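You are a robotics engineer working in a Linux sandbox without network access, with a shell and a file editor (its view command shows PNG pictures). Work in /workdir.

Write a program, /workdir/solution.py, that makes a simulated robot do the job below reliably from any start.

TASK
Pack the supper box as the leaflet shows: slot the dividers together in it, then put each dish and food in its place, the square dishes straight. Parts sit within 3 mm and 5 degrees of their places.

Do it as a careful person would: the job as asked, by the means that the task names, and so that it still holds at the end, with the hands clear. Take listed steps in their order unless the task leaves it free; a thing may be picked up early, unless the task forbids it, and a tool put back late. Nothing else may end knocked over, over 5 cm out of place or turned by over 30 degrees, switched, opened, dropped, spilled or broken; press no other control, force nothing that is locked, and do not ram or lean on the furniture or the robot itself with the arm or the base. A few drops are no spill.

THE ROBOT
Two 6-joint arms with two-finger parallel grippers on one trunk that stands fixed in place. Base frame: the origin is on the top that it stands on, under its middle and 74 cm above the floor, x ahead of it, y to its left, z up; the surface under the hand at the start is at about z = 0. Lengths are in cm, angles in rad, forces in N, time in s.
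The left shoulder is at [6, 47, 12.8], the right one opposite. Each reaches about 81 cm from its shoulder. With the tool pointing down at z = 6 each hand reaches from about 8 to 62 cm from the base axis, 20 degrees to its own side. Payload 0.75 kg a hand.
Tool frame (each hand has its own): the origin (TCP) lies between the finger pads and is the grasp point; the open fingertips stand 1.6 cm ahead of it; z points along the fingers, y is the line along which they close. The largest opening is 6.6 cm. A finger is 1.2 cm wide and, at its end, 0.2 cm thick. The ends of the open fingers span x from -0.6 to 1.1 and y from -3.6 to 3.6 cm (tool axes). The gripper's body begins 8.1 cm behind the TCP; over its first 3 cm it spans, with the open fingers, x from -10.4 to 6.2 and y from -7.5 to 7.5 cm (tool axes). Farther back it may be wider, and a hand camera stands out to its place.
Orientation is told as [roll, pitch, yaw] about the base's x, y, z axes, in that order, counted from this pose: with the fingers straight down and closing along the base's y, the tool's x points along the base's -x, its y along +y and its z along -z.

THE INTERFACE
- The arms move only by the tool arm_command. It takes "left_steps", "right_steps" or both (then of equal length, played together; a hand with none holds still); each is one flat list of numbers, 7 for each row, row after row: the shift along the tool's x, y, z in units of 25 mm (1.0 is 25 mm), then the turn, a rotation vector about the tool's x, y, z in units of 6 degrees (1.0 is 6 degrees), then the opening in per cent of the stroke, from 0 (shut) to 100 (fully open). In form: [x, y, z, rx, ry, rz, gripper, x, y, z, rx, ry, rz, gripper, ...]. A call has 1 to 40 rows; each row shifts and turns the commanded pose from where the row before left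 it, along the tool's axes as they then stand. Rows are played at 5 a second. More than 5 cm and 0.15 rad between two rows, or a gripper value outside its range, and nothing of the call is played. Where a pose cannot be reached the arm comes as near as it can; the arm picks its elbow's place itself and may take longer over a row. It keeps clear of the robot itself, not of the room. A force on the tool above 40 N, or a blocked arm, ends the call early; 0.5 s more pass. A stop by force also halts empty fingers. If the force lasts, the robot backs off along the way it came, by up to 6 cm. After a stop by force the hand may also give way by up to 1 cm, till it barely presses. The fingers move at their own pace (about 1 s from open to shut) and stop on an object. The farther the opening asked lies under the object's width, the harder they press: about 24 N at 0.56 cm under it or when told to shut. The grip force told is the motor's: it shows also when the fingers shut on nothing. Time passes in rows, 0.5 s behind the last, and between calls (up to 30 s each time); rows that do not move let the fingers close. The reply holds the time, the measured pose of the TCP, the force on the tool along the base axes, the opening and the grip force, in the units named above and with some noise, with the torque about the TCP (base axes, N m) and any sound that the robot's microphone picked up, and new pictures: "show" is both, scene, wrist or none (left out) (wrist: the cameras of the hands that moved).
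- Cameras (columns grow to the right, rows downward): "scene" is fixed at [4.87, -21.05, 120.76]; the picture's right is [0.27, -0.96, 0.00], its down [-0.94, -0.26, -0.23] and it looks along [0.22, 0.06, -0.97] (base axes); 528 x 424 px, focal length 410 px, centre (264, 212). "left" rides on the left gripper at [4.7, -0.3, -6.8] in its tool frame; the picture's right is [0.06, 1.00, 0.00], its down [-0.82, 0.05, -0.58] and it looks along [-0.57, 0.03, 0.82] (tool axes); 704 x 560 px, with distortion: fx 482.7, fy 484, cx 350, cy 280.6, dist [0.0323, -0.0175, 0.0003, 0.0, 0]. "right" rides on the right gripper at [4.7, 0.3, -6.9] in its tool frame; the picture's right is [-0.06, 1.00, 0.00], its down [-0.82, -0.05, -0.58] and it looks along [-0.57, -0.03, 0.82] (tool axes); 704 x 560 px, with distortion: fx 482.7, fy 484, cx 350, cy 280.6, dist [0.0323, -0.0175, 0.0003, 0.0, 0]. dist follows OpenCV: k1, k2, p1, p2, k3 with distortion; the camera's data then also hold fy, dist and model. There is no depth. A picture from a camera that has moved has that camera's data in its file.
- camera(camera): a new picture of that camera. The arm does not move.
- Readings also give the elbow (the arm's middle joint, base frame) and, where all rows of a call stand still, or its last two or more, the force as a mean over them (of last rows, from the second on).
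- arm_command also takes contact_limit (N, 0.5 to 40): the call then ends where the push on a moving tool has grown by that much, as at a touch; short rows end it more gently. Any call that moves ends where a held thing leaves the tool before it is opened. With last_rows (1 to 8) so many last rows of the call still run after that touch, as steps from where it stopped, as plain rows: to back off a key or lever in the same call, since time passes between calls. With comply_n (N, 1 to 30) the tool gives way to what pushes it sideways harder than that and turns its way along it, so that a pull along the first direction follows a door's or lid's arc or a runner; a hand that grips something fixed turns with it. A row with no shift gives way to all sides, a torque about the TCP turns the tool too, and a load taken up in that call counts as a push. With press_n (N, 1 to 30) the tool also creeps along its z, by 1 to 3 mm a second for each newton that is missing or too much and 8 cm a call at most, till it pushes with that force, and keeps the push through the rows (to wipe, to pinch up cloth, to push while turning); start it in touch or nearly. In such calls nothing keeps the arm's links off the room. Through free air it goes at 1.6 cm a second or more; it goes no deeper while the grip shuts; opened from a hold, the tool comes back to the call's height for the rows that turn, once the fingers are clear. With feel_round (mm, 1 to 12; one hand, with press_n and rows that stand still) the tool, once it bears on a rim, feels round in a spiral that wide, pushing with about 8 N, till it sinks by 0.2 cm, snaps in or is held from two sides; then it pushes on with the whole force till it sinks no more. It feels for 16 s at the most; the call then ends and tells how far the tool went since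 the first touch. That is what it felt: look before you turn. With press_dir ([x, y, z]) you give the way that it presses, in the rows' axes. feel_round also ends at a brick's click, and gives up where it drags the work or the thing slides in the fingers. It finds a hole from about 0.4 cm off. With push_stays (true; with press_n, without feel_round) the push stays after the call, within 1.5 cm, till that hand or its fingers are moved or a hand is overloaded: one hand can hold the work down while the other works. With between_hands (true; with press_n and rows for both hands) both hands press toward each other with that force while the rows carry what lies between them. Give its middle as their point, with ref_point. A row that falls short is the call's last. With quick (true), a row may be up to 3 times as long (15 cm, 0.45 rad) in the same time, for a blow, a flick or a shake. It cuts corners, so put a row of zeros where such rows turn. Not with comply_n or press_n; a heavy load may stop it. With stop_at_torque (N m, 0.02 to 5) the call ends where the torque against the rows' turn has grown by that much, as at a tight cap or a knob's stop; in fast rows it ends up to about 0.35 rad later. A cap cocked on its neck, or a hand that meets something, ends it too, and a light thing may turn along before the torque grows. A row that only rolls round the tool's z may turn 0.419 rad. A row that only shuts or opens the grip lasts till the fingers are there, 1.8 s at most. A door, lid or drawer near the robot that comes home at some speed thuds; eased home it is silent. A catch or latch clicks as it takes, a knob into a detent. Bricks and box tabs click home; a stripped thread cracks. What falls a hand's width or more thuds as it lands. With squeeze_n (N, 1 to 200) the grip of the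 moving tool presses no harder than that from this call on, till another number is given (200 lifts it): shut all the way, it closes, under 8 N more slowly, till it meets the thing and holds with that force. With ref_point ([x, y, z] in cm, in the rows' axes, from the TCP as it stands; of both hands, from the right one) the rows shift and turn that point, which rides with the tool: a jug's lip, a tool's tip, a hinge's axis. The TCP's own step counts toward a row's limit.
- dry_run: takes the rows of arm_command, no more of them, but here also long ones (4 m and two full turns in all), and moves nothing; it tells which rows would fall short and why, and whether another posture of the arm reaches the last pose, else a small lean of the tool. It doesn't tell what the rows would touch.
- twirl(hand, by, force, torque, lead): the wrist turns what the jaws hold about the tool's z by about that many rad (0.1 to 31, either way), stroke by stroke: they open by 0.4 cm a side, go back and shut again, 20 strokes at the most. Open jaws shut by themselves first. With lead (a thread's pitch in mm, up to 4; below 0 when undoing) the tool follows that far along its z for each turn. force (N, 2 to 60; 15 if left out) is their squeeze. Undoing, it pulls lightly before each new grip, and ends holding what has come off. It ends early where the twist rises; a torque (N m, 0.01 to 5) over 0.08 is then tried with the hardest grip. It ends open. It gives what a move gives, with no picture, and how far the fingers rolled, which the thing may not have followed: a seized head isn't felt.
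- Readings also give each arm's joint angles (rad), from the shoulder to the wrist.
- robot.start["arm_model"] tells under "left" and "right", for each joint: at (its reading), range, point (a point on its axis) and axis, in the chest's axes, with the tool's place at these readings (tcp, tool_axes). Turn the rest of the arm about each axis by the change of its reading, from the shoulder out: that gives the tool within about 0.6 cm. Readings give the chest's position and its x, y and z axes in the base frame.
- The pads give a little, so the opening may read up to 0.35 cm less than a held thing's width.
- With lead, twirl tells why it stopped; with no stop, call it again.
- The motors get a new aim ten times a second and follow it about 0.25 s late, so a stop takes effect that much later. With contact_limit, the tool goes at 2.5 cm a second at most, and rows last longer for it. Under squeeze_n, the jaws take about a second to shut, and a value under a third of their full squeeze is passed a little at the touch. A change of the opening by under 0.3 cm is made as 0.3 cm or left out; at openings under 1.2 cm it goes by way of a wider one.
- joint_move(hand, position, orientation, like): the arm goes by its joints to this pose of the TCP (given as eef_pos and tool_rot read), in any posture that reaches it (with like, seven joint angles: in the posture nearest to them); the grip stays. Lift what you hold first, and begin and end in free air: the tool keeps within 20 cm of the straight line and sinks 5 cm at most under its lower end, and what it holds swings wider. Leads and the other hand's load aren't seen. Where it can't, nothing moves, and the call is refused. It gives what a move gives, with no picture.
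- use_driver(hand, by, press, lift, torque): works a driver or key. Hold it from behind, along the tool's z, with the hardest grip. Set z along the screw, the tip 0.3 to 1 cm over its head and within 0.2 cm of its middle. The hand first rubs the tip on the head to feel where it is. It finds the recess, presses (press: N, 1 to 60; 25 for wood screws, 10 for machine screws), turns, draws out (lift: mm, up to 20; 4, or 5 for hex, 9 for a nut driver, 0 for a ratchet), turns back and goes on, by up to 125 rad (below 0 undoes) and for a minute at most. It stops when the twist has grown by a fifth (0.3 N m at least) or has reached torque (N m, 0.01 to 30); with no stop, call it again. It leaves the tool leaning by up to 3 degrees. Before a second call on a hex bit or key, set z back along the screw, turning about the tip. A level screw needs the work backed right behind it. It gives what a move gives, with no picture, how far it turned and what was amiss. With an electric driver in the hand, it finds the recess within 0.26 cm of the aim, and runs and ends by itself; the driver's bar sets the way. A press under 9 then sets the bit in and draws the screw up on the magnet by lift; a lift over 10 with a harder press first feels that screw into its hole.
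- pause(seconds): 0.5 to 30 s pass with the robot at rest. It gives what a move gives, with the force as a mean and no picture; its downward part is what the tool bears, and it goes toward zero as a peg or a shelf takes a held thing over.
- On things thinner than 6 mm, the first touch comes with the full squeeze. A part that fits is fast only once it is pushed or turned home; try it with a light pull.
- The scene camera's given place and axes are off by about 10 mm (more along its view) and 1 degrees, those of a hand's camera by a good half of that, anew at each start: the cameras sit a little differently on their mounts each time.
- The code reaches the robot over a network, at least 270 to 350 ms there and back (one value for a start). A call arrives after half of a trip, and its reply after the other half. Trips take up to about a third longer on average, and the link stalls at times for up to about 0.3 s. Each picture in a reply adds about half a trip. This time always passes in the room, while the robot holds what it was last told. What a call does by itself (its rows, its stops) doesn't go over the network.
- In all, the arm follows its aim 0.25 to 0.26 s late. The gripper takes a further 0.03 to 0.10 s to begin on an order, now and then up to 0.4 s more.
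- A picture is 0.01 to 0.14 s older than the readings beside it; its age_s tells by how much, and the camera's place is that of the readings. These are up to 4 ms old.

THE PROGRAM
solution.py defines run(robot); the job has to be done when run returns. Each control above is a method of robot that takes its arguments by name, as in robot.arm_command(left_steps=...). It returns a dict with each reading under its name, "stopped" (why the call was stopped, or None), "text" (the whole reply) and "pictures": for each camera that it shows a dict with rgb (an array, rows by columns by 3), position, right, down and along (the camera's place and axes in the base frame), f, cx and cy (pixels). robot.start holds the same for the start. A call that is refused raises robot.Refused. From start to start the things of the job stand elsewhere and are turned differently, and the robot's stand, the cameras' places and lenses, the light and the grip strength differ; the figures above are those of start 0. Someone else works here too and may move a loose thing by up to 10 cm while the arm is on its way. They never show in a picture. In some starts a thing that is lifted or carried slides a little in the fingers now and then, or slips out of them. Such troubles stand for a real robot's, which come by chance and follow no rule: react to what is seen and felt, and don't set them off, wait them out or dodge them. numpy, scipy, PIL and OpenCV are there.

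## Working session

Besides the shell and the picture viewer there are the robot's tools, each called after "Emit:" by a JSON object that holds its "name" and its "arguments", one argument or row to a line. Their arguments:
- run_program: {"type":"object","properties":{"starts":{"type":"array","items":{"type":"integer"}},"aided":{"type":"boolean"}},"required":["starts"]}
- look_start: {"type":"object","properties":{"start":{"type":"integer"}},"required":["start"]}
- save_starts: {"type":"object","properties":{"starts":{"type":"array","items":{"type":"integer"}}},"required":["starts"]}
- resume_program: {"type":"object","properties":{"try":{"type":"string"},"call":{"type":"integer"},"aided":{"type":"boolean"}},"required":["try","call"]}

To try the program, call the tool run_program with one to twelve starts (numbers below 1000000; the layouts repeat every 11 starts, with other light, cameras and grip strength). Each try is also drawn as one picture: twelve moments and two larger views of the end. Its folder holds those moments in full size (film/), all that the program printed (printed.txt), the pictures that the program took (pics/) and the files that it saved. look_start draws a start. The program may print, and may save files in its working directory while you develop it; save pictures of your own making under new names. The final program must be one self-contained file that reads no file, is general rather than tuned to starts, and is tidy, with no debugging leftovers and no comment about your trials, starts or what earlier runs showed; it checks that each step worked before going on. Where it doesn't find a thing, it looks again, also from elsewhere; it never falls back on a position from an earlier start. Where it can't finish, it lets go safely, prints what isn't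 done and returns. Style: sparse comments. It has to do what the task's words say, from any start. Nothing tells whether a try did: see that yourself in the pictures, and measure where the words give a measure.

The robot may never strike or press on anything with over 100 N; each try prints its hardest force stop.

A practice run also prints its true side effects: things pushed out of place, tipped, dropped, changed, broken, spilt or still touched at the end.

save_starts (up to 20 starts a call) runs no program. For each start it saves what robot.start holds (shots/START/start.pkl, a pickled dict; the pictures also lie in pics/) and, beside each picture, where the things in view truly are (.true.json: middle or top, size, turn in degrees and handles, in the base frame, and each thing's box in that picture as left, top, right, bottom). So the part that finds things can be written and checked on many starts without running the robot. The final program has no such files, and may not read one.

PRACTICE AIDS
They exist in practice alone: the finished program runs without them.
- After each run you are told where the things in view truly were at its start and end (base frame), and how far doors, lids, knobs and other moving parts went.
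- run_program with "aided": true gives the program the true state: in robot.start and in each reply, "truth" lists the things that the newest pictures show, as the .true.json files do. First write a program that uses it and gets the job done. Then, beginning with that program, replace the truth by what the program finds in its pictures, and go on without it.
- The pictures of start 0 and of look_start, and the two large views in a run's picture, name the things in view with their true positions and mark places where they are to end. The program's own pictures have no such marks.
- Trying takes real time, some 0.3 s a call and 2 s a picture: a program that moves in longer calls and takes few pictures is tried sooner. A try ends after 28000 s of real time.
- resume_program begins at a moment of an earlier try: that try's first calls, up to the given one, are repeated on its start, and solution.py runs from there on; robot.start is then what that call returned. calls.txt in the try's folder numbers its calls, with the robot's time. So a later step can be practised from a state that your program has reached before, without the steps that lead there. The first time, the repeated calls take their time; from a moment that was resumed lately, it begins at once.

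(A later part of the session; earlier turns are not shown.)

```bash
cd /workdir; cat src/40_box.py src/50_things.py
```

```text
# ---------------------------------------------------------------- box and calibration

BOX_INSIDE, BOX_HEIGHT, BOX_FLOOR, SLOT_TOP = (27.0, 18.0), 4.4, 0.6, 4.2
SLOT_DEPTH, DISH_FLOOR = SLOT_TOP - BOX_FLOOR, 0.52
BOX_RIM = grid(np.linspace(-13.5, 13.5, 7), (-9, 9), [BOX_HEIGHT])
BOX_RIM = np.vstack([BOX_RIM, grid((-13.5, 13.5), np.linspace(-4.5, 4.5, 3), [BOX_HEIGHT])])
BOX_LINES = (grid(np.arange(-13, 14), (-9, 0, 9), [BOX_HEIGHT]),
             grid((-13.5, -4.6, 4.6, 13.5), np.arange(-8.5, 9), [BOX_HEIGHT]))
BOX_WALLS = [wall for way in (1, -1) for wall in (block(13.8 * way, 0, 2.2, 0.3, 9.6, 2.2),
                                                   block(0, 9.3 * way, 2.2, 14.1, 0.3, 2.2))]
BOX_TOPS = [(shift(z=2.15) @ at, half * [1, 1, 0.02]) for at, half in BOX_WALLS]
TABLE_COLOUR = np.array([1, 0.733, 0.48])
ERROR_SPREAD = np.r_[np.array([1, 1, 1, 3, 3, 3]) * DEG, [0.5] * 3, [0.5 * DEG] * 3, [0.6] * 3, [0.8 * DEG] * 3]


def match_box(view, pose, reach, blocks=(), divided=False):
    """The red-to-black edges of the rim and the dividers and, close up, the rim against the table."""
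    eye, segments = inverse(pose)[:3, 3], []
    for side in range(4):
        spin = turn(Z, side * np.pi / 2)
        far, wide = (13.51, 9.0) if side % 2 == 0 else (9.0, 13.51)
        out = spin[:3, 0] @ eye
        lines = [(far + 0.03, 4.38, LESS_RED) if out > far else (far, 4.29, LESS_RED)]
        if reach < 10 and out < far + 0.5:
            lines.append((far + 0.585, 4.38, BRIGHTER))
        if divided:
            lines += [(x - 0.3, SLOT_TOP, LESS_RED) for x in ((0,) if side % 2 else (-4.6, 4.6)) if out > x]
        segments += [(*moved(spin, np.array([[x, wide - 0.5, z], [x, 0.5 - wide, z]])), tone) for x, z, tone in lines]
    return view.match_segments(pose, segments, 0.6 if length(eye) > 22 else 0.3, reach, blocks)


def spot_box(views):
    chart = max((view.from_above(view.rgb[..., 0] > 2.0 * view.rgb[..., 1] + 10, BOX_HEIGHT)[0] for view in views),
                key=np.sum)
    return rectangles(chart, BOX_INSIDE, 3, 60, 1)[0] if chart.sum() > 500 else None


def match_fingers(view, pose, reach):
    segments = []
    for side in (1, -1):
        chain = (np.array([[-2.13, 0.45, -4.55], [-0.51, 0, 0], [0.5, 0, 0], [0.5, 0.168, 0], [1.0, 1.3, -2.55]])
                 + [0, view.opening / 2, 0]) * [1, side, 1]
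        for start, end in (chain[0:2], chain[1:3], chain[3:5]):
            start, end = start + 0.12 * unit(end - start), end + 0.12 * unit(start - end)
            segments.append((start, end, BRIGHTER) if side > 0 else (end, start, BRIGHTER))
    return view.match_segments(pose, segments, 0.1, reach, masked=False)


def measure_fingers(views):
    """Matches the outline of the open fingers in the mean of pictures with various backgrounds."""
    arm = views[0].arm
    blend = View(arm, views[0].rgb)
    blend.rgb, blend.opening = np.mean([view.rgb for view in views], 0, np.float32), views[0].opening
    fits = [refine(shift(*step), ERROR_SPREAD[12:] * [1, 1, 1, 2, 2, 2], (70, 45, 25, 12, 6, 3, 3),
                   [(blend, arm.given_mount)], match_fingers) for step in grid(*[(0, 1, -1)] * 3)]
    pose, share, matches = max(fits, key=lambda fit: fit[1] - length(offset(np.eye(4), fit[0])[3:]))
    note('fingers', share, [0])
    if share < 0.6:
        raise Trouble(f'the {arm.name} camera does not show its fingers')
    arm.set_errors(np.r_[arm.errors[:12], offset(pose, np.eye(4))])
    return matches[0]


def adjust(arms, box, sightings, fingers):
    """Finds the arms' errors and the box's pose that explain all sightings (view, matches) of the rim."""
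    spread = np.r_[np.tile(ERROR_SPREAD, len(arms)), 20, 20, 1]

    def misses(values):
        for arm, errors in zip(arms, values[:-3].reshape(-1, 18)):
            arm.set_errors(errors)
        pose = box @ flat(*values[-3:])
        return np.concatenate([matches.misses(inverse(view.camera) @ pose) for view, matches in sightings]
                              + [fingers[arm].misses(inverse(arm.mount)) for arm in arms])

    values = np.concatenate([arm.errors for arm in arms] + [np.zeros(3)])
    for tolerance in (30, 6, 1.5):
        values = robust_fit(misses, values, spread, tolerance, 3)
    misses(values)
    return box @ flat(*values[-3:])


def sight_box(view, box):
    """Matches the rim in one picture without trusting the camera's pose."""
    spread, eyes = [4, 4, 4, 0.1, 0.1, 0.1], [(view, view.camera)]
    for fresh in (False, True):
        start = spot_box([view]) if fresh else box
        if start is not None:
            start = start @ turn(Z, np.pi * (start[:2, 0] @ box[:2, 0] < 0))
            _, share, matches = refine(start, spread, (45, 25, 12, 6, 3, 3), eyes, match_box)
            if share > 0.8 and len(matches[0].points) > 90:
                return view, matches[0]
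    return None


def balance(views):
    """Sets a camera's colour gains so that the table has its usual colour."""
    points = grid(np.arange(5, 55, 2), np.arange(-55, 50, 2), [0])
    colours = 1.0 + np.vstack([sample(view.rgb, view.pixels(points[view.sees(points)])[None])[0]
                               for view in views if view.sees(points).any()])
    views[0].arm.gain = TABLE_COLOUR / (np.median(colours[:, 1]) * np.median(colours / colours[:, 1:2], 0))

# ---------------------------------------------------------------- things

ANY = (-999, 999)
BLUE, GREEN, YELLOW = ((205, 270), (0.2, 2), ANY), ((52, 160), (0.2, 2), ANY), ((37, 60), (0.5, 2), (0.6, 9))
WHITE, PINK, RED = (ANY, (-1, 0.24), (0.6, 9)), ((-40, 16), (0.09, 0.42), (0.7, 9)), ((-20, 4), (0.4, 2), ANY)
ORANGE, OCHRE = ((13, 24.5), (0.42, 2), (0.85, 9)), ((32.5, 41), (0.44, 0.75), (0.7, 9))
BROWN, CREAM, BLACK = ((12, 28), (0.25, 2), (0.25, 0.95)), ((34, 46), (0.2, 0.5), (0.85, 9)), (ANY, ANY, (-1, 0.48))
UMBER, PAPER = ((0, 50), ANY, (0, 0.75)), (ANY, (-1, 0.13), (0.7, 9))
GLOSS, DULL = (ANY, ANY, ANY, (-1, 0.25)), (ANY, ANY, (-1, 0.9), (-1, 0.19))


def lathe(*profile):
    """A round body from its radii at some heights."""
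    angles = np.arange(40) * np.pi / 20
    return np.vstack([np.c_[r * np.cos(angles), r * np.sin(angles), np.full(40, z)] for r, z in profile])


def square(*profile):
    return np.vstack([grid((-r, r), (-r, r), [z]) for r, z in profile])


def pillow(size, radius=0.0):
    ball = unit(grid(*[(0, 0.41, 1)] * 3)[1:]) * radius + np.array(size) / 2 - radius
    return np.unique(np.vstack([ball * signs for signs in corners((2, 2, 2))]), axis=0) + [0, 0, size[2] / 2]


class Kind:
    """A shape of convex, coloured parts, with its origin in the middle of its bounds.

    It looks the same after a turn by period degrees, and may lie in one of the falls (attitude, odds)."""

    def __init__(self, name, period, falls, parts, marks=(), walls=0, floors=(0, 1.2), screens=(), sheen=None):
        self.name, self.period, self.floors, self.sheen = name, period * DEG, floors, sheen
        self.rests = [(np.eye(4), 1), *falls]
        self.size = np.ptp(np.vstack([part for part, _ in parts]), axis=0)
        self.parts = [(part - [0, 0, self.size[2] / 2], colour) for part, colour in [*parts, *marks]]
        self.solids, self.screens, self.hollow = len(parts), list(screens), walls > 0
        self.points = np.vstack([part for part, _ in self.parts])
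        self.radius = length(self.points).max()
        x, y, z = self.size / 2
        self.hull = grid(np.linspace(-x, x, int(x) + 2), (-y, y), (-z, z))
        self.blocks = [block(0, 0, 0, x, y, z) if period else block(0, 0, 0, x, z)]
        if walls:
            self.blocks = [(turn(Z, k * 2 * np.pi / walls) @ shift(x - 0.16), np.array([0.16, x * np.tan(np.pi / walls), z]))
                           for k in range(walls)]

    def foot(self, pose):
        return moved(pose, self.points)[:, 2].min()

    def resting(self, pose, floor):
        return shift(z=floor - self.foot(pose)) @ pose

    def outline(self, pose, count, blocks=(), marks=True):
        """Points, tangents and part numbers of the edges that a camera sees of the shape at this pose."""
        parts = [part for part, _ in self.parts[:None if marks else self.solids]]
        spacing = 2 * np.pi * min(self.radius, 7) / length(pose[:3, 3]) / count
        pieces, fronts = [], []
        for k in np.argsort([length(moved(pose, part).mean(0)) for part in parts]):
            pixels = np.float32(project(np.eye(3), moved(pose, parts[k])) * 500)
            ring = parts[k][cv2.convexHull(pixels, returnPoints=False)[:, 0]]
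            runs, rays = np.roll(ring, -1, 0) - ring, unit(moved(pose, ring))
            planes = np.cross(rays, np.roll(rays, -1, 0))
            ends = np.cumsum(length(planes))
            places = np.arange(spacing / 2, ends[-1], spacing)
            side = np.searchsorted(ends, places)
            points = ring[side] + runs[side] * (1 - (ends[side] - places) / length(planes)[side])[:, None]
            seen = ~blocked([*blocks, *carried(pose, self.screens)], np.zeros((1, 3)), moved(pose, points))
            for front in fronts:
                seen &= (unit(moved(pose, points)) @ front.T).min(1) < -0.005
            fronts.append(unit(planes))
            pieces.append((points[seen], unit(runs[side])[seen], np.full(seen.sum(), k)))
        return map(np.concatenate, zip(*pieces))

    def tints(self, view, pixels, parts):
        """How well the pixels, a row for each point, have the colour of that point's part."""
        fit = np.zeros(pixels.shape[:2], np.float32)
        for k in np.unique(parts):
            fit[parts == k] = sample(tint(view, self.sheen or self.parts[k][1]), pixels[parts == k])
        return fit

    def match(self, view, pose, reach, blocks=()):
        points, tangents, parts = self.outline(pose, 40 + 12 * min(self.radius, 7), blocks)

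        def strength(lines, colours):
            step, outward = colours[:, 4:] - colours[:, :-4], 2.5 * (lines[:, 2:3] - lines[:, :1])
            inside, outside = (self.tints(view, lines[:, 2:-2] + way * outward, parts) for way in (-1, 1))
            rise = np.sqrt(length(2 * step - step.mean(2, keepdims=True)) / 7)
            return rise * (1 + (inside - outside) * (0.8 if reach > 3 else 0.3))

        return view.match(pose, points, tangents, reach, strength)

    def sides(self, view, pose, steps, width, blocks, marks):
        """Colour fit just inside and just outside the outline for each shift, where it is seen, and the parts."""
        back = inverse(view.camera)
        count = (20 + 3 * min(self.radius, 7)) * np.clip(0.3 / width, 0.5, 2)
        points, tangents, parts = self.outline(back @ pose, count, carried(back, blocks), marks)
        points, tangents = moved(back @ pose, points), tangents @ (back @ pose)[:3, :3].T
        pixels = project(view.lens, points[:, None] + steps @ back[:3, :3].T)
        outward = (unit(np.cross(tangents, points))[:, :2] * width * view.lens[0, 0] / points[:, 2:])[:, None]
        seen = ~marked(view.hidden, pixels) & (points[:, 2:] > 2)
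        return self.tints(view, pixels - outward, parts), self.tints(view, pixels + outward, parts), seen, parts

    def contrast(self, views, pose, steps, width=0.3, blocks=(), fees=0.0):
        """How well the right colours end at the outline, at the best shift of the pose, and that pose."""
        total, count = 0, 0
        for view in views:
            inside, outside, seen, _ = self.sides(view, pose, steps, width, blocks, False)
            total, count = total + ((inside - outside) * seen).sum(0), count + np.maximum(seen.sum(0), 0.7 * len(seen))
        scores = total / np.maximum(count, 1) - fees
        return scores.max(), shift(*steps[scores.argmax()]) @ pose

    def colouring(self, views, pose, blocks=()):
        """How well each colour shows, in the part where it shows best."""
        samples = [self.sides(view, pose, np.zeros((1, 3)), 0.13, blocks, True) for view in views]
        inside, _, seen, parts = map(np.concatenate, zip(*samples))
        inside, parts, best = inside[seen], parts[seen[:, 0]], {}
        for k in np.unique(parts):
            colour = self.parts[k][1]
            best[colour] = max(best.get(colour, 0), min(1, 2 * inside[parts == k].mean()))
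        return np.mean([*best.values()] or [0])

    def fit(self, views, pose, spread, reaches, blocks=(), play=0.04, frame=np.eye(4)):
        """Returns the fitted pose and the share of the outline that lies on edges."""
        screens = {view: carried(inverse(view.camera), blocks) for view in views}
        return refine(pose, spread, reaches, [(view, view.camera) for view in views],
                      lambda view, at, reach: self.match(view, at, reach, screens[view]), play, frame)[:2]

    def has_room(self, pose, blocks):
        spine = moved(pose, np.linspace(-0.45, 0.45, 9)[:, None] * self.size * [1, 0, 0])
        return self.hollow or np.median(distance_to(blocks, spine[:, None])) > 0.2

    def confirm(self, views, pose, blocks):
        """Fits the shape at rest close to a pose; returns a score up to 1 and the pose."""
        pose, share = self.fit(views, pose, [1, 1, 0.06, 0.01, 0.01, 0.3], (9, 5, 3, 3), blocks)
        if 0.3 < share < 0.65 and len(views) > 1:
            loose = [1, 1, 0.6] + [0.8 / self.radius] * 3
            leaning, better = self.fit(views, pose, loose, (9, 9, 5, 3, 3), blocks)
            pose, share = (leaning, better - 0.12) if better - 0.12 > share else (pose, share)
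        contrast, _ = self.contrast(views, pose, np.zeros((1, 3)), blocks=blocks)
        _, odds = max(self.rests, key=lambda rest: np.abs(rest[0][2, :2]) @ np.abs(pose[2, :2]) + rest[0][2, 2] * pose[2, 2])
        odds *= self.has_room(pose, blocks) and self.foot(pose) > -0.7
        return odds * share * self.colouring(views, pose, blocks) * min(1, 0.4 + 1.5 * contrast), pose

    def align(self, views, near, attitude, floor, blocks):
        """The best contrast and pose at rest in an attitude, about a level pose."""
        stages = [(np.arange(0, max(self.period if abs(attitude[2, 2]) > 0.5 else 2 * np.pi, 0.02) - 0.01, 15 * DEG), 2, 2)]
        if self.radius > 6:
            stages = [(np.array([-3, 0, 3]) * DEG, 7, 5), (np.arange(-2, 3) * DEG, 2, 1)]
        for yaws, along, across in stages:
            steps = grid(np.linspace(-along, along, 17), np.arange(-across, across + 0.1, 0.25), [0]) @ near[:3, :3].T
            poses = [self.resting(near @ turn(Z, yaw) @ attitude, floor) for yaw in yaws]
            contrast, pose = max((self.contrast(views, pose, steps, blocks=blocks) for pose in poses), key=first)
            near = flat(*pose[:2, 3], heading(pose))
        return contrast, pose

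    def seek(self, views, near, blocks):
        """The best score and pose of the shape at rest about a level pose."""
        best = 0, None
        for (attitude, odds), floor in itertools.product(self.rests, self.floors):
            contrast, pose = self.align(views, near, attitude, floor, blocks) if best[0] < odds else (0, None)
            if contrast > 0.1:
                best = max(best, self.confirm(views, pose, blocks), key=first)
        return best

    def spot(self, views, blocks, count, within=True):
        """Scores and poses at the likeliest places in a part of the map, the best first."""
        height, found = self.size[2] * 0.6 + min(self.floors), []
        for colour, part in {colour: part for part, colour in self.parts[self.solids - 1::-1]}.items():
            charts, seen = map(np.array, zip(*[view.from_above(tint(view, colour), height) for view in views]))
            weights = np.array([view.weight(MAP) for view in views]) * seen
            chart = (charts * weights).sum(0) / (weights.sum(0) + 0.1) * within
            chart[distance_to(blocks, MAP[..., None, :] + [0, 0, 1.7]) < 0] = 0
            extent = np.ptp(part, axis=0)[:2]
            size = np.maximum(0.8 * extent, extent - 1.2) + 0.4
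            for near in rectangles(chart, size, 1.8, 1 if self.radius < 6 else 45, count):
                chosen = best_views(views, moved(near, corners(self.size * [0.7, 0.7, 0])) + [0, 0, height], blocks)
                for yaw in (0, np.pi)[:1 + (self.period > 4)] if chosen else ():
                    found.append(self.seek(chosen, near @ turn(Z, yaw), blocks))
        return sorted([pair for pair in found if pair[0]], key=first, reverse=True)


def best_views(views, points, blocks, count=3):
    worth = [view.weight(points).mean() * (view.sees(points) & ~blocked(blocks, view.camera[None, :3, 3], points)).mean() ** 3
             for view in views]
    return [views[k] for k in np.argsort(worth)[::-1][:count] if worth[k] > 0.15 * max(worth)]


def dish(name, colour, rim):
    return Kind(name, 90, [(ON_SIDE, 0.6), (UPSIDE_DOWN, 0.65)], [(square((2.45, 0), (2.84, 1.78)), colour)],
                [(square((2.81, 1.79)), rim), (square((2.58, 1.8)), colour)], walls=4)


ON_SIDE, ON_END, UPSIDE_DOWN = turn(X, np.pi / 2), turn(Y, np.pi / 2), turn(X, np.pi)
WHITE_DISH, GREEN_DISH = dish('white dish', WHITE, BLUE), dish('green dish', GREEN, UMBER)
BOWL = Kind('blue bowl', 0, [(ON_SIDE, 0.7), (UPSIDE_DOWN, 0.8)],
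            [(lathe((1.98, 0), (2.41, 0.44), (2.79, 2.45), (2.74, 2.5)), BLUE)], walls=8)
RADISH = Kind('radish', 0, [(ON_SIDE, 0.95)], [(lathe((1.52, 0), (1.75, 0.26), (1.75, 2.84), (1.52, 3.1)), OCHRE)])
SALMON = Kind('salmon', 180, [(ON_SIDE, 0.85), (ON_END, 0.85)], [(pillow((4.02, 2.63, 2.3), 0.45), ORANGE)])
OMELETTE = Kind('omelette', 180, [(ON_SIDE, 0.85), (ON_END, 0.85)], [(pillow((3.8, 2.8, 2.42), 0.53), YELLOW)])
RICE = Kind('rice cake', 0, [(ON_SIDE, 0.8), (UPSIDE_DOWN, 0.7)],
            [(lathe((2.53, 0), (2.69, 0.34), (2.69, 2.63), (2.54, 2.89)), WHITE),
             (lathe((0.28, 2.85), (0.66, 3.03), (0.81, 3.31), (0.66, 3.59), (0.28, 3.78)), RED)])
POT = Kind('soy pot', 0, [(ON_SIDE, 0.95)],
           [(lathe((1.51, 0), (1.87, 0.38), (1.87, 3.18), (1.7, 3.68)), BROWN),
            (lathe((1.78, 3.68), (1.78, 4.1)), CREAM), (lathe((0.27, 4.1), (0.5, 4.92)), BROWN)],
           [(lathe((1.78, 4.1)), CREAM)])
SWEET = Kind('bean sweet', 0, [(UPSIDE_DOWN, 0.8)],
             [(lathe((1.8, 0), (2.39, 0.45), (2.43, 1.1), (2.27, 1.9), (1.66, 2.6), (0.8, 2.98), (0.1, 3.1)), PINK)])


class Divider(Kind):
    """A glossy black strip with notches. It is sought in pictures in which all else that is black is masked."""

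    def __init__(self, name, span, notches):
        super().__init__(name, 180, [], [(pillow((span, 0.6, 3.6)), BLACK)], sheen=GLOSS)
        self.notches, self.random = notches, np.random.default_rng(0)

    def has_room(self, pose, blocks):
        """It may sink between the slats of the rack."""
        return super().has_room(shift(z=0.9) @ pose, blocks)

    def match_upright(self, view, pose, reach, blocks):
        """Matches the edges that the gloss does not blur: those of the near face, and the far ones of the other faces."""
        eye, (x, y, z) = inverse(pose)[:3, 3], self.size / 2
        side, slant = 1 if eye[1] > 0 else -1, np.arctan2(abs(eye[1]), eye[2])
        edges = [((0.3 - x, -y, z), (x - 0.3, -y, z), -LESS_RED)]
        if slant < 4 * DEG:
            edges.append(((x - 0.3, y, z), (0.3 - x, y, z), -LESS_RED))
        if slant > 15 * DEG:
            edges.append(((x - 0.8, y, -z), (0.8 - x, y, -z), REDDER))
            for way in (1, -1):
                along, across, weights = (x, y, REDDER) if way * eye[0] < x + 0.5 else (x - 0.07, -y, -LESS_RED)
                edges += [((way * along, across, way * z), (way * along, across, -way * z), weights)] * 3
        segments = [(*(np.array([start, end]) * [1, side, 1])[::-side], weights) for start, end, weights in edges]
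        return view.match_segments(pose, segments, 0.3, reach, carried(inverse(view.camera @ pose), blocks))

    def fit_upright(self, views, start, roll, blocks):
        """The pose over the box, the share of the outline on edges, and how many times an end shows clearly."""
        pose, share, matches = refine(start, [0.6, 0.4, 0.4, roll, 0.06, 0.03], (25, 12, 6, 3, 3),
                                      [(view, view.camera) for view in views],
                                      functools.partial(self.match_upright, blocks=blocks), 0.02, level(start))
        ends = [match.points[np.abs(match.misses(inverse(view.camera) @ pose)) < 2, 0] for view, match in zip(views, matches)]
        return pose, share, sum((way * along > self.size[0] / 2 - 0.2).sum() > 11 for along in ends for way in (1, -1))

    def fit_held(self, views, tool, hold, roll, blocks):
        """The same for a divider in a hand, in which it may have swung."""
        best = self.fit_upright(views, tool @ hold, roll, blocks)
        for swing in sorted(np.arange(-30, 31, 4), key=abs):
            if best[1] < 0.7:
                fit = self.fit_upright(views, tool @ turn(Y, swing * DEG) @ hold, roll, blocks)
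                best = fit if fit[1] > best[1] + 0.08 else best
        return best

    def notched(self, views, pose):
        """How much the notches stand out from their surround, with a bonus for standing the right way up."""
        points = moved(pose, self.notches[:, None] + grid(np.linspace(-1.2, 1.2, 13), [0], [0]))
        lines = np.float32([sample(view.rgb[..., 0], view.pixels(points)) for view in views])
        lines = np.array([lines, -lines])
        return np.maximum(lines[..., 4:-4].max(-1) - lines[..., [0, 1, -2, -1]].max(-1), 0).mean() + 1.5 * pose[2, 2]

    def spot(self, views, blocks, count, within=True):
        """Scores and poses, in any attitude, at which it covers the most black, the best first."""
        charts = [(tint(view, DULL) + tint(view, GLOSS) - 1) * (view.hidden == 0) for view in views]
        eyes = np.array([view.camera[:3, 3] for view in views])
        face = grid(np.linspace(-0.48, 0.48, 15), [0], (-0.42, 0, 0.42)) * self.size

        def black(points):
            return np.array([sample(chart, view.pixels(points)) for view, chart in zip(views, charts)])

        def worth(poses):
            areas, points = np.abs(unit(moved(inverse(poses), eyes))) @ [0, 1, 0.17], moved(poses, face)
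            return (black(points).mean(-1) * areas.T).sum(0) + np.minimum(points[..., 2].min(1), 0)

        layers = [MAP + [0, 0, z] for z in (0.4, 1.6, 3, 4.6)]
        odds = np.array([np.maximum(black(layer).sum(0), 0.01) ** 4 * within for layer in layers]).ravel()
        points, found = np.reshape(layers, (-1, 3)), []
        odds[distance_to(blocks, points[:, None]) < 0] = 0
        for _ in range(count):
            seeds = np.array([shift(*point) for point in self.random.choice(points, 200, p=odds / odds.sum())])
            poses = jumbled(np.repeat(seeds, 30, 0), [0, 0, 0, 3, 0.1, 3], self.random)
            for k in range(30):
                poses = poses[np.argsort(-worth(poses))[:max(250 - 20 * k, 30)]]
                spread = np.array([2.5, 0.8, 0.8, 0.5, 0.08, 0.08]) * 0.9 ** k
                poses = np.vstack([poses, jumbled(np.repeat(poses, 8, 0), spread, self.random)])
            odds[distance_to(carried(poses[0], self.blocks), points[:, None]) < 3] *= 1e-9
            chosen = best_views(views, moved(poses[0], face), blocks, 4)
            if len(chosen) > 1:
                pose, _ = self.fit(chosen, poses[0], [1, 0.5, 0.5, 0.25, 0.04, 0.04], (12, 9, 5, 3), blocks, frame=poses[0])
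                score, pose = self.confirm(chosen, pose, blocks)
                found.append((score, max(pose, pose @ UPSIDE_DOWN, key=functools.partial(self.notched, chosen))))
        return sorted(found, key=first, reverse=True)


LONG_DIVIDER = Divider('long divider', 26.8, grid((-4.6, 4.6), [0], (0.5, 0.9, 1.3)))
SHORT_DIVIDER = Divider('short divider', 17.8, grid([0], [0], (-0.5, -0.9, -1.3)))
RACK_SLOTS = ((LONG_DIVIDER, 4.45), (SHORT_DIVIDER, 0), (SHORT_DIVIDER, -4.45))
RACK = block(0, 0, -1.6, 7.5, 6.1, 0.8)
FULL_RACK = Kind('rack', 360, [], [(pillow(kind.size) + [0, y, 0], BLACK) for kind, y in RACK_SLOTS],
                 floors=(0.6,), screens=[RACK])
BOARD = Kind('board', 180, [], [(pillow((25, 17, 1.2), 0.2), CREAM)], floors=(0,))
LEAFLET = Kind('leaflet', 360, [], [(np.array([[x, y, z] for x in (-21, 21) for y, z in ((-9.6, 0), (4.3, 26.2))]), PAPER)])
LEAFLET_STAND = [(shift(y=-2.65) @ turn(X, 62 * DEG) @ shift(z=-2), np.array([21.2, 15, 2.1])), block(0, 4, -3, 21.2, 6, 10)]


def spot_leaflet(views):
    """The pose of the leaflet, which faces the robot from the far side, and the share of its outline seen."""
    pose = shift(65, -5, 13.3)
    for reach in ((15, 36), (7.5, 7.5)):
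        steps = grid(*[np.arange(-far, far + 1, 1.5) for far in reach], [0])
        _, pose = max((LEAFLET.contrast(views, flat(*pose[:2, 3], yaw * DEG, 13.3), steps, 1.2)
                       for yaw in range(-115, -64, 5)), key=first)
    views = sorted(views, key=lambda view: -LEAFLET.contrast([view], pose, np.zeros((1, 3)), 1.2)[0])[:5]
    return LEAFLET.fit(views, pose, [2, 2, 0, 0, 0, 0.1], (25, 12, 6, 3), play=0.1)
```

```bash
cd /workdir; cat src/60_motion.py src/70_job.py
```

```text
# ---------------------------------------------------------------- moving and looking

TRAVEL_HEIGHT = 7.0
POLE = [block(0, 0, 60, 2.5, 60), block(0, 0, 2, 5, 2.5)]
BEHIND_POLE = [block(-10, 0, 60, 10, 4, 60)]
STANDS = [part for y in (47, -47) for part in (block(6, y, 8, 5.5, 8), block(6, y, 1, 9.7, 1.5))]
BACK_OF_TABLE = [block(66, 0, 14, 17, 90, 14)]
PANTRY_CORNERS = [block(74, 52, 5, 10, 20, 5), block(74, -62, 10, 10, 21, 10.5)]
TABLE = grid(np.arange(2, 72, 4), np.arange(-70, 54, 4), [1.5])


class Cell:
    """The two arms and what stands in their way."""

    def __init__(self, robot):
        self.arms = [Arm(robot, 'left'), Arm(robot, 'right')]
        self.random = np.random.default_rng(0)
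        self.furniture = BACK_OF_TABLE
        self.box = None

    def other(self, arm):
        return self.arms[arm is self.arms[0]]

    def nearer(self, point):
        return sorted(self.arms, key=lambda arm: length(arm.shoulder[:3, 3] - point))

    def surroundings(self):
        return self.furniture + POLE + STANDS

    def leeway(self, centres, radii):
        return np.minimum(distance_to(self.furniture + POLE + BEHIND_POLE, centres, radii),
                          distance_to(STANDS, centres[..., :-6, :], radii[:-6]))

    def room(self, arm, joints, floor=TRAVEL_HEIGHT, mate=None):
        """How far the arm is, at these joints, from the floor level, the furniture and the other arm."""
        centres, radii = arm.balls(joints)
        room = np.minimum(self.leeway(centres, radii), reserve(joints)) - 1.4
        others, sizes = self.other(arm).balls(mate)
        squares = ((centres ** 2).sum(-1)[..., None] + (others ** 2).sum(-1)[..., None, :]
                   - 2 * centres @ np.swapaxes(others, -1, -2))
        room = np.minimum(room, (np.sqrt(np.abs(squares)) - radii[:, None] - sizes).min((-1, -2)) - 2)
        return np.minimum(room, (centres[..., 2] - radii).min(-1) - floor)

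    def route(self, arm, goal):
        """Joint positions that lead away from anything too near and to goal through free air, or None."""
        def folded(joints, share):
            return joints + share * (PARKED - joints) * [0, 1, 1, 1, 1, 0]

        start = arm.joints
        if self.room(arm, start) < 0:
            steps = self.random.normal(0, 0.04, (200, 6))
            start = start + steps[np.argmax(self.room(arm, start + steps) - stiffness(start + steps) - 10 * length(steps))]
        rooms = self.room(arm, np.array([start, goal])) - 0.2
        middle = (start + goal) / 2
        ways = [[]] + [[folded(middle, share)] for share in (0.15, 0.3, 0.6)]
        ways += [[folded(start, share), folded(goal, share)] for share in (0.2, 0.5, 1)]
        for near in ([middle], [folded(start, 0.3), folded(goal, 0.3)]):
            ways += list(near + self.random.normal(0, 0.45, (60, len(near), 6)) * [1, 0.6, 0.6, 1, 1, 2])
        for way in ways:
            stops = [start, *way, goal]
            joints = np.vstack([np.linspace(a, b, int(np.abs(b - a).max() / 0.06) + 4)[1:]
                                for a, b in zip(stops, stops[1:])])
            needed = np.minimum(np.clip(rooms.min(), -1.3, 0), rooms[0] + 8 * np.abs(joints - start).max(1))
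            if all(map(within_limits, way)) and outreach(joints).min() > 6 and (self.room(arm, joints) > needed).all():
                return stops
        return None

    def travel(self, arm, goal):
        way = self.route(arm, goal)
        if way is None and self.park(self.other(arm)):
            way = self.route(arm, goal)
        if way is None:
            raise Trouble(f'the {arm.name} arm has no free way')
        arm.follow(way, 2.5 if arm.held else 4.0)
        arm.swing()

    def park(self, arm):
        """Folds an empty arm away; tells whether it moved."""
        way = None if arm.held or np.abs(arm.joints - PARKED).max() < 0.1 else self.route(arm, PARKED)
        if way:
            arm.follow(way, 4.0)
        return bool(way)

    def viewpoints(self, arm, points, distance, elevation, blocks=(), count=1500, targets=None):
        """Random joint positions that aim the camera at the targets, with the points that each sees."""
        targets = points.mean(0)[None] if targets is None else targets
        azimuth, roll = self.random.uniform(-np.pi, np.pi, (2, count))
        cameras = turn(Z, azimuth) @ turn(Y, np.pi / 2 + self.random.uniform(*elevation, count) * DEG) @ turn(Z, roll)
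        cameras[:, :3, 3] = (self.random.choice(targets, count)
                             - self.random.uniform(*distance, (count, 1)) * cameras[:, :3, 2])
        cameras = cameras @ turn(X, -self.random.uniform(0.02, 0.25, count))
        joints = arm.solve(cameras @ inverse(arm.mount))
        good = within_limits(joints) & (distance_to(STANDS, moved(cameras @ inverse(arm.mount), GRIPPER[:, :3])) > 9)
        joints, cameras = joints[good], cameras[good]
        seen = ~marked(finger_mask(arm, FULL_OPENING, 20), project(arm.lens, moved(inverse(cameras), points)))
        eyes = cameras[:, None, :3, 3]
        seen &= ~blocked([*blocks, *POLE], eyes, points[None])
        centres, radii = self.other(arm).balls()
        for centre, radius in zip(centres[radii > 0], radii[radii > 0]):
            part = np.clip(((centre - eyes) * (points - eyes)).sum(2) / ((points - eyes) ** 2).sum(2), 0, 1)
            seen &= length(eyes + part[..., None] * (points - eyes) - centre) > radius + 0.5
        return joints, cameras, seen

    def snap(self, arm):
        view = arm.picture()
        self.other(arm).read(arm.reply)
        view.mate = self.other(arm).joints
        view.hide(self.other(arm))
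        return view

    def visit(self, arm, joints, costs):
        """Takes a picture from the cheapest of the joint positions that can be reached."""
        order = np.argsort(costs)[:300]
        order = order[np.isfinite(costs[order])]
        for k in order[self.room(arm, joints[order]) > 0.5][:4] if len(order) else ():
            way = self.route(arm, joints[k])
            if way:
                arm.jaws = FULL_OPENING
                try:
                    arm.follow(way, 4.0)
                    return self.snap(arm)
                except Trouble as trouble:
                    print(f'Looking round: {trouble}.')
        return None

    def look(self, arm, points, distance, elevation, blocks=(), unlike=None):
        """Takes a picture of the points, from another side than the view unlike; None if it cannot."""
        joints, cameras, seen = self.viewpoints(arm, points, distance, elevation, [*blocks, *self.furniture])
        rays = cameras[:, :3, 3] - points.mean(0)
        costs = 10 * (1 - seen.mean(1)) + 0.25 * length(joints - arm.joints) + 0.06 * length(rays)
        if unlike:
            costs += 4 * np.maximum(unit(rays) @ unit(unlike.camera[:3, 3] - points.mean(0)), 0.3)
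        return self.visit(arm, joints, np.where(seen.mean(1) > 0.4, costs, np.inf))

    def survey(self, count, views=()):
        """Adds pictures from high up, count for each arm, of the parts of the table seen least."""
        views = list(views)
        for arm in self.arms:
            self.park(self.other(arm))
            side = TABLE[TABLE[:, 1] * np.sign(arm.shoulder[1, 3]) > -12]
            for _ in range(count):
                joints, cameras, seen = self.viewpoints(arm, side, (38, 56), (50, 90), count=3000, targets=side)
                lack = np.maximum(1 - sum(view.weight(side) * view.sees(side) for view in views), 0.05)
                gain = np.minimum(view_weight(cameras[:, None, :3, 3] - side) * seen, lack).sum(1)
                views += filter(None, [self.visit(arm, joints, 2 * length(joints - arm.joints) - gain)])
        return views

    def calibration_poses(self, arm, count):
        """Views of the box that differ as much as can be, in a short order."""
        joints, _, seen = self.viewpoints(arm, moved(self.box, BOX_RIM), (24, 48), (38, 90), self.furniture, 5000)
        joints = joints[np.argsort(-seen.mean(1))[:max((seen.mean(1) > 0.7).sum(), 60)][:400]]
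        joints = joints[self.room(arm, joints) > 3]
        if len(joints) < count:
            raise Trouble(f'the {arm.name} arm cannot look at the box')
        scaled = joints * [3, 1.5, 1.5, 1, 1, 0.6]
        chosen = [0]
        while len(chosen) < count:
            chosen.append(length(scaled[:, None] - scaled[chosen]).min(1).argmax())
        poses, rest = [arm.joints], list(joints[chosen])
        while rest:
            poses.append(rest.pop(length(np.array(rest) - poses[-1]).argmin()))
        return poses[1:]

    def calibrate(self):
        """Calibrates both arms on the box and returns the pictures taken."""
        for arm in self.arms:
            arm.set_errors(np.zeros(18))
        views, sightings = self.survey(3), []
        fingers = {arm: measure_fingers([view for view in views if view.arm is arm]) for arm in self.arms}
        self.box = spot_box(views)
        if self.box is None:
            raise Trouble('the box was not found')
        for arm in self.arms[::-1]:
            self.park(self.other(arm))
            own = []
            for joints in self.calibration_poses(arm, 10):
                for view in filter(None, [self.visit(arm, joints[None], np.zeros(1))]):
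                    views.append(view)
                    own += filter(None, [sight_box(view, self.box)])
                    self.box = adjust([arm], self.box, own, fingers) if own else self.box
            if len(own) < 6:
                raise Trouble(f'the {arm.name} camera saw too little of the box')
            sightings += own
            fingers[arm] = measure_fingers([view for view in views if view.arm is arm])
            balance([view for view in views if view.arm is arm])
        self.box = adjust(self.arms, self.box, sightings, fingers)
        misfits = [np.median(np.abs(matches.misses(inverse(view.camera) @ self.box))) for view, matches in sightings]
        note('calibrated', self.box, len(sightings), max(misfits))
        if sorted(misfits)[-2] > 2:
            raise Trouble('the pictures of the box do not agree')
        for view in views:
            view.hide(self.other(view.arm))
        return views

# ---------------------------------------------------------------- the job

def grips(width, height, depth, offsets=(0,), attitude=np.eye(4), fee=0.0):
    """Tool poses in a thing's frame that reach depth beyond a point at height, with their widths and costs."""
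    return [(attitude @ shift(along, 0, height) @ pointing(0, tilt * DEG) @ shift(z=depth), width,
             fee + ((tilt + 7 * along) / (15 if along else 35)) ** 2)
            for along in offsets for tilt in (0, 15, -15, 30, -30, 40, -40, 50, -50)]


class Thing:
    """Something to be packed: its place in the box, the ways to grip it, and where it was last seen."""

    def __init__(self, kind, x, y, squeeze, ways, yaw=0.0, dish=None):
        self.kind, self.squeeze, self.dish = kind, squeeze, dish
        self.place = flat(x, y, yaw, BOX_FLOOR + (DISH_FLOOR if dish else 0) + kind.size[2] / 2)
        self.spins = turn(Z, np.arange(0, 6.28, kind.period or 15 * DEG))
        if kind is RADISH:
            self.spins = np.vstack([self.spins, self.spins @ UPSIDE_DOWN])
        tools, self.widths, self.fees = map(np.array, zip(*ways))
        self.grips = self.spins @ tools[:, None]
        self.divider = kind in (LONG_DIVIDER, SHORT_DIVIDER)
        # A divider is let go while it still stands proud.
        self.drop = shift(z=2.4 * self.divider)
        self.ends = grid((-kind.size[0] / 2, kind.size[0] / 2), [0], [-kind.size[2] / 2])
        self.pose, self.sure, self.done = None, False, False
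        self.tries, self.balks, self.searches, self.bias = 0, 0, 0, np.zeros(3)


def supper():
    """The things in the order of the leaflet."""
    def dish_grips(width, rim, depth):
        return grips(width, rim, depth) + grips(width - 0.2, 0, 0.4, attitude=UPSIDE_DOWN, fee=6)

    def slice_grips(kind):
        return grips(kind.size[1], 0.3, 0.25) + grips(kind.size[0], 0.3, 0.25, attitude=turn(Z, np.pi / 2), fee=0.7)

    def round_grips(width, height):
        return grips(width, height, 0.3) + grips(width, -height, 0.3, attitude=UPSIDE_DOWN, fee=6)

    def strip_grips(*offsets):
        """By the faces from either edge or, if it lies flat, by both edges."""
        return grips(0.6, 0.7, 0.7, offsets[:3]) + grips(0.6, 0.7, 0.7, offsets[1:3], UPSIDE_DOWN, 6) + [
            way for side in (ON_SIDE, inverse(ON_SIDE)) for depth, fee in ((0.15, 3), (-0.1, 5))
            for way in grips(3.6, 0, depth, offsets, side, fee)]

    long, short = strip_grips(0, 6, -6, 11, -11), strip_grips(0, 6, -6)
    column, row = 9.2, 4.65
    green = Thing(GREEN_DISH, column, row, 10, dish_grips(5.6, 0.9, 0.6))
    white = Thing(WHITE_DISH, 0, row, 10, dish_grips(5.6, 0.9, 0.6))
    bowl = Thing(BOWL, -column, row, 10, dish_grips(5.3, 1.25, 0.8))
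    return [Thing(LONG_DIVIDER, 0, 0, 200, long),
            Thing(SHORT_DIVIDER, -4.6, 0, 200, short, np.pi / 2),
            Thing(SHORT_DIVIDER, 4.6, 0, 200, short, np.pi / 2),
            green, white, bowl,
            Thing(OMELETTE, column, row, 4, slice_grips(OMELETTE), dish=green),
            Thing(SALMON, 0, row, 4, slice_grips(SALMON), dish=white),
            Thing(RADISH, -column, row, 4, grips(3.5, 0.85, 0.3), dish=bowl),
            Thing(SWEET, column, -row, 4, round_grips(4.8, -0.3)),
            Thing(POT, 0, -row, 8, round_grips(3.75, -0.15)),
            Thing(RICE, -column, -row, 4, round_grips(5.25, -0.1))]


def strain(arm, tools):
    """How hard it is for an arm to come down to each tool pose; inf where it cannot."""
    joints, slant = arm.solve(np.array([tools, shift(z=TRAVEL_HEIGHT) @ tools])), np.abs(tools[..., 2, 1])
    good = within_limits(joints).all(0) & (np.ptp(joints, axis=0).max(-1) < 1) & (slant < 0.75)
    return np.where(good, stiffness(joints).sum(0) + 20 * slant ** 2, np.inf)


def cheapest(costs):
    return np.unravel_index(np.argmin(costs), np.shape(costs))


class Finder(Cell):
    """Keeps track of the box and the things."""

    def __init__(self, robot):
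        super().__init__(robot)
        self.things, self.fixtures = supper(), []
        # Each picture that fails to show the box makes the next viewpoints vary more.
        self.doubts = 0

    def obstacles(self, but=None, sure=False):
        things = [thing for thing in self.things if thing is not but and thing.pose is not None and thing.sure >= sure]
        return (carried(self.box, BOX_WALLS) + self.fixtures
                + [part for thing in things for part in carried(thing.pose, thing.kind.blocks)])

    def in_box(self, pose):
        return bool((np.abs((inverse(self.box) @ pose)[:2, 3]) < np.array(BOX_INSIDE) / 2 + 1).all())

    def miss(self, thing):
        """The shift and turn of a thing from its place."""
        steps = np.array([offset(self.box @ thing.place @ spin, thing.pose) for spin in thing.spins])
        return steps[length(steps[:, 3:]).argmin()]

    def stray(self, thing):
        """How far the dish of a food stands from its own place."""
        dish = thing.dish
        return (dish.pose - self.box @ dish.place)[:3, 3] * [1, 1, 0] if dish and dish.done else np.zeros(3)

    def target(self, thing):
        """The place of a thing; for a food, halfway between that in the box and that in its dish."""
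        return shift(*self.stray(thing) / 2) @ self.box @ thing.place

    def slotted(self, thing, pose):
        """For each end of a divider at a pose, whether it is in its slot or in the mouth of it."""
        along, across, height = moved(inverse(self.box @ thing.place) @ pose, thing.ends).T
        depth = SLOT_DEPTH / 2 - height
        return ((np.abs(np.abs(along) - thing.ends[1, 0]) < 1.5) & (np.abs(across) < np.minimum(0.13 + depth, 0.35))
                & (depth > -0.05) & thing.divider & (lean(pose) < 20 * DEG))

    def in_place(self, thing):
        """What has been put right more often is judged by limits nearer to those of the task."""
        step, slack = self.miss(thing), min(0.14 + 0.035 * thing.tries, 0.29)
        note('miss', thing.kind.name, step[:3], step[3:] / DEG, thing.tries)
        if thing.divider:
            return self.slotted(thing, thing.pose).all() and moved(thing.pose, thing.ends)[:, 2].max() < BOX_FLOOR + slack
        in_dish = (thing.pose - self.box @ thing.place)[:2, 3] - self.stray(thing)[:2]
        note('indish', thing.kind.name, length(in_dish), length(self.stray(thing)))
        return (length(step[:2]) < slack and length(in_dish) < slack + 0.04 and abs(step[2]) < 0.4
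                and length(step[3:5]) < 12 * DEG and abs(step[5]) * bool(thing.kind.period) < 16 * slack * DEG)

    def awkwardness(self, box):
        """How hard the places are to reach; the box looks the same from both ends."""
        return sum(min((strain(arm, box @ thing.place @ thing.grips).min(1) + thing.fees * thing.widths).min()
                       for arm in self.arms) for thing in self.things[3:])

    def take_stock(self):
        """Calibrates, then notes where everything seems to be."""
        for _ in range(4):
            try:
                views = self.calibrate()
                break
            except MISHAPS as trouble:
                print(f'Calibrating: {trouble}.')
        else:
            raise Trouble('the arms could not be calibrated')
        self.box = min(self.box, self.box @ turn(Z, np.pi), key=self.awkwardness)
        leaflet, share = spot_leaflet(views)
        if share < 0.6:
            views = self.survey(3, views)
            leaflet, share = spot_leaflet(views)
        note('leaflet', leaflet, share)
        stand = carried(leaflet, LEAFLET_STAND)
        if share > 0.4:
            self.furniture = stand + PANTRY_CORNERS
        taken = [(self.box, np.array([14.4, 9.9, BOX_HEIGHT]))] + stand + PANTRY_CORNERS + POLE + STANDS
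        for _, pose in BOARD.spot(views, taken, 2)[:1]:
            self.fixtures += carried(pose, BOARD.blocks)
        for score, pose in FULL_RACK.spot(views, taken, 4)[:1]:
            note('rack', pose, score)
            self.fixtures += carried(pose, [RACK])
            taken += carried(pose, FULL_RACK.blocks)
            for thing, (_, y) in zip(self.things, RACK_SLOTS):
                thing.pose = pose @ shift(y=y)
        found = [(score, thing, pose) for thing in self.things[3:] for score, pose in thing.kind.spot(views, taken, 6)]
        for _, thing, pose in sorted(found, key=first, reverse=True):
            if thing.pose is None and all(other.pose is None or length((other.pose - pose)[:2, 3]) > 3
                                          for other in self.things):
                thing.pose = pose
        for thing in self.things[3:]:
            try:
                self.locate(thing, [pose for score, other, pose in found if other is thing and score > 0.3][:3])
            except MISHAPS as trouble:
                print(f'Taking stock: {trouble}.')

    def anchor(self, view):
        """Corrects the camera pose of a picture by the box in it."""
        screens = [part for thing in self.things if thing.pose is not None and not thing.divider
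                   for part in carried(thing.pose, thing.kind.blocks)]
        screens += [(arm.load(), arm.held.kind.size / 2) for arm in self.arms if arm.held]
        screens = carried(inverse(self.box), screens)
        divided = all(thing.pose is not None and self.in_box(thing.pose) for thing in self.things[:3])
        seen, share, _ = refine(self.box, [0.4, 0.4, 0.15, 0.005, 0.005, 0.012], (25, 12, 6, 3, 3), [(view, view.camera)],
                                functools.partial(match_box, blocks=screens, divided=divided))
        step = offset(self.box, seen)
        note('anchor', view, share, step[:3], step[3:] / DEG)
        if share < 0.4 or length(step[:2]) > 1 or abs(step[5]) > 3 * DEG:
            self.doubts += 1
            self.find_box()
            raise Trouble('the box was not seen where it had been')
        view.correction = self.box @ inverse(seen)

    def flank(self, arm, kind, pose, slant):
        """Takes a picture of a divider from about this slant to its plane, with its ends clear of the box's rim."""
        ends = moved(pose, grid((-1, 1), [0], (-0.7, 0, 0.7)) * kind.size / 2)
        points = np.vstack([ends, moved(pose, kind.hull)] + [moved(self.box, BOX_RIM)] * self.in_box(pose))
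        joints, cameras, seen = self.viewpoints(arm, points, (18, 36), (25, 90), self.furniture, 6000)
        eyes, rims = cameras[:, None, :3, 3], [(at, half + 0.25) for at, half in carried(self.box, BOX_TOPS)]
        plain = seen[:, :len(ends)] & ~blocked(rims, ends[None], 2 * ends - eyes)
        eyes = moved(inverse(righted(pose)), eyes[:, 0])
        costs = (np.abs(np.arctan2(eyes[:, 1], eyes[:, 2]) - slant) / 0.12 + 8 * (1 - seen.mean(1)) + 4 * (1 - plain.mean(1))
                 + 0.08 * length(eyes) + 0.15 * length(joints - arm.joints))
        return self.visit(arm, joints, np.where(seen.mean(1) > 0.45, costs, np.inf))

    def flanks(self, arm, thing, pose):
        """Pictures of a divider from both sides, masked and, at the box, anchored."""
        side = np.copysign(DEG, (arm.shoulder - pose)[:3, 3] @ righted(pose)[:3, 1])
        self.park(self.other(arm))
        for view in filter(None, (self.flank(arm, thing.kind, pose, side * slant) for slant in (52, 18, -38, -55, 40, 25))):
            if self.in_box(pose):
                self.anchor(view)
            yield self.masked(view, thing)

    def masked(self, view, thing):
        """If the thing is a divider, hides the other dividers and the black of the box in a picture."""
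        if thing.divider:
            for (at, half), top in zip(carried(self.box, BOX_WALLS), carried(self.box, BOX_TOPS)):
                view.cover([(at, half) if (view.camera - at)[:2, 3] @ (at - self.box)[:2, 3] > 0 else top])
            for other in self.things[:3]:
                if other is not thing and other.pose is not None:
                    view.cover(carried(other.pose, other.kind.blocks))
        return view

    def as_read(self, view, pose):
        """Where a pose in the box lies by the readings of the arm that took the picture."""
        if self.in_box(pose):
            self.anchor(view)
        return inverse(view.correction) @ pose

    def move_box(self, box):
        for thing in self.things:
            if thing.pose is not None and self.in_box(thing.pose):
                thing.pose = box @ inverse(self.box) @ thing.pose
        self.box = box

    def follow_box(self, views):
        """Takes the box to be where anchored pictures show it; returns the change."""
        drift = np.mean([offset(self.box, inverse(view.correction) @ self.box) for view in views], 0)
        change = self.box @ flat(*drift[[0, 1, 5]]) @ inverse(self.box)
        self.move_box(change @ self.box)
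        return change

    def find_box(self):
        arms = [arm for arm in self.nearer(self.box[:3, 3]) if not arm.held]
        for spread in (1, 1.5):
            views = self.inspect(moved(self.box, BOX_RIM * [spread, spread, 1]), 32 * spread, arms, [])
            for start in filter(np.any, [self.box, spot_box(views)]) if views else ():
                start = start @ turn(Z, np.pi * (start[:2, 0] @ self.box[:2, 0] < 0))
                box, share, _ = refine(start, [2, 2, 0, 0, 0, 0.1], (45, 25, 12, 6, 3, 3),
                                       [(view, view.camera) for view in views], match_box, 0.1)
                note('find_box', share, offset(self.box, box))
                if share > 0.6:
                    return self.move_box(box)
        raise Trouble('the box was not found again')

    def inspect(self, points, distance, arms, blocks):
        """Two pictures of the points from different sides, or none."""
        for elevation, farther in ((60, 8), (35, 22)):
            for arm in arms:
                self.park(self.other(arm))
                top = self.look(arm, points, (distance, distance + farther), (elevation, 90), blocks)
                side = top and self.look(arm, points, (distance, distance + 20), (35, 75), blocks, top)
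                if side:
                    return [top, side]
        return []

    def examine(self, thing, pose):
        """Looks for a thing at and around a pose; tells whether it is there."""
        kind, blocks, boxed = thing.kind, self.obstacles(thing, sure=not thing.divider), self.in_box(pose)
        # After a fruitless search the other camera looks first.
        arms = self.nearer(pose[:3, 3])[::(-1) ** thing.searches]
        if thing.divider:
            views = list(itertools.islice(itertools.chain(*[self.flanks(arm, thing, pose) for arm in arms]), 3))
        else:
            views = self.inspect(moved(pose, corners(kind.size + [1.5, 1.5, 0])), 18 + 0.45 * kind.size[0], arms, blocks)
            for view in views if boxed else ():
                self.anchor(view)
        if len(views) < 2:
            return False
        if self.slotted(thing, pose).any():
            starts = righted(pose) @ turn(Y, -np.arcsin(pose[2, 0])), self.box @ thing.place
            rails = carried(starts[1], [block(along, 0, 0, 0.7, 0.9, SLOT_DEPTH / 2) for along in thing.ends[:, 0]])
            fits = [kind.fit_upright(views, start, 0.01, blocks + rails) for start in starts]
            options = [(1.3 * share * kind.colouring(views, found, blocks), found) for found, share, _ in fits]
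        elif thing.divider:
            options = [(0, pose) if lean(pose) > 5 * DEG else kind.confirm(views, pose, blocks)]
        else:
            options = [kind.confirm(views, start, blocks) for start in (pose, self.box @ thing.place)[:1 + boxed]]
        if max(options, key=first)[0] < (0.5 if boxed else 0.75):
            options += kind.spot(views, blocks, 2, length(MAP - pose[:3, 3]) < 14)
        score, found = max(options, key=first)
        note('examine', kind, views, score, found)
        if score < (0.4 if boxed else 0.5):
            return False
        thing.pose, thing.sure = found, length((found - pose)[:3, 3]) < (0.4 if boxed or score < 0.65 else 3)
        self.follow_box(views)
        return True

    def guesses(self, thing, hints):
        """Where a thing may be: where it was last, seemed to be or was put, else nearby, else anywhere on the table."""
        last = thing.pose
        if last is not None:
            yield last
            yield from [pose for pose in hints if length((pose - last)[:2, 3]) > 3]
        elif thing.tries:
            yield self.box @ thing.place
        for count in (0, 2, 4)[last is None:]:
            views = self.survey(count) if count else self.inspect(last[:3, 3] + grid((-12, 0, 12), (-12, 0, 12), [0]), 36,
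                                                                  self.nearer(last[:3, 3]), [])
            blocks = self.obstacles(thing, sure=not thing.divider) + self.surroundings()
            spots = thing.kind.spot([self.masked(view, thing) for view in views], blocks, 6) if views else []
            yield from [pose for score, pose in spots if score > 0.2][:1 + count]

    def locate(self, thing, hints=()):
        empty = []
        for pose in self.guesses(thing, hints):
            if sum(length((pose - other)[:2, 3]) < 3 for other in empty) < 2:
                if self.examine(thing, pose):
                    return
                empty.append(pose)
        thing.pose, thing.searches = None, thing.searches + 1
        raise Trouble(f'the {thing.kind.name} was not found')
```

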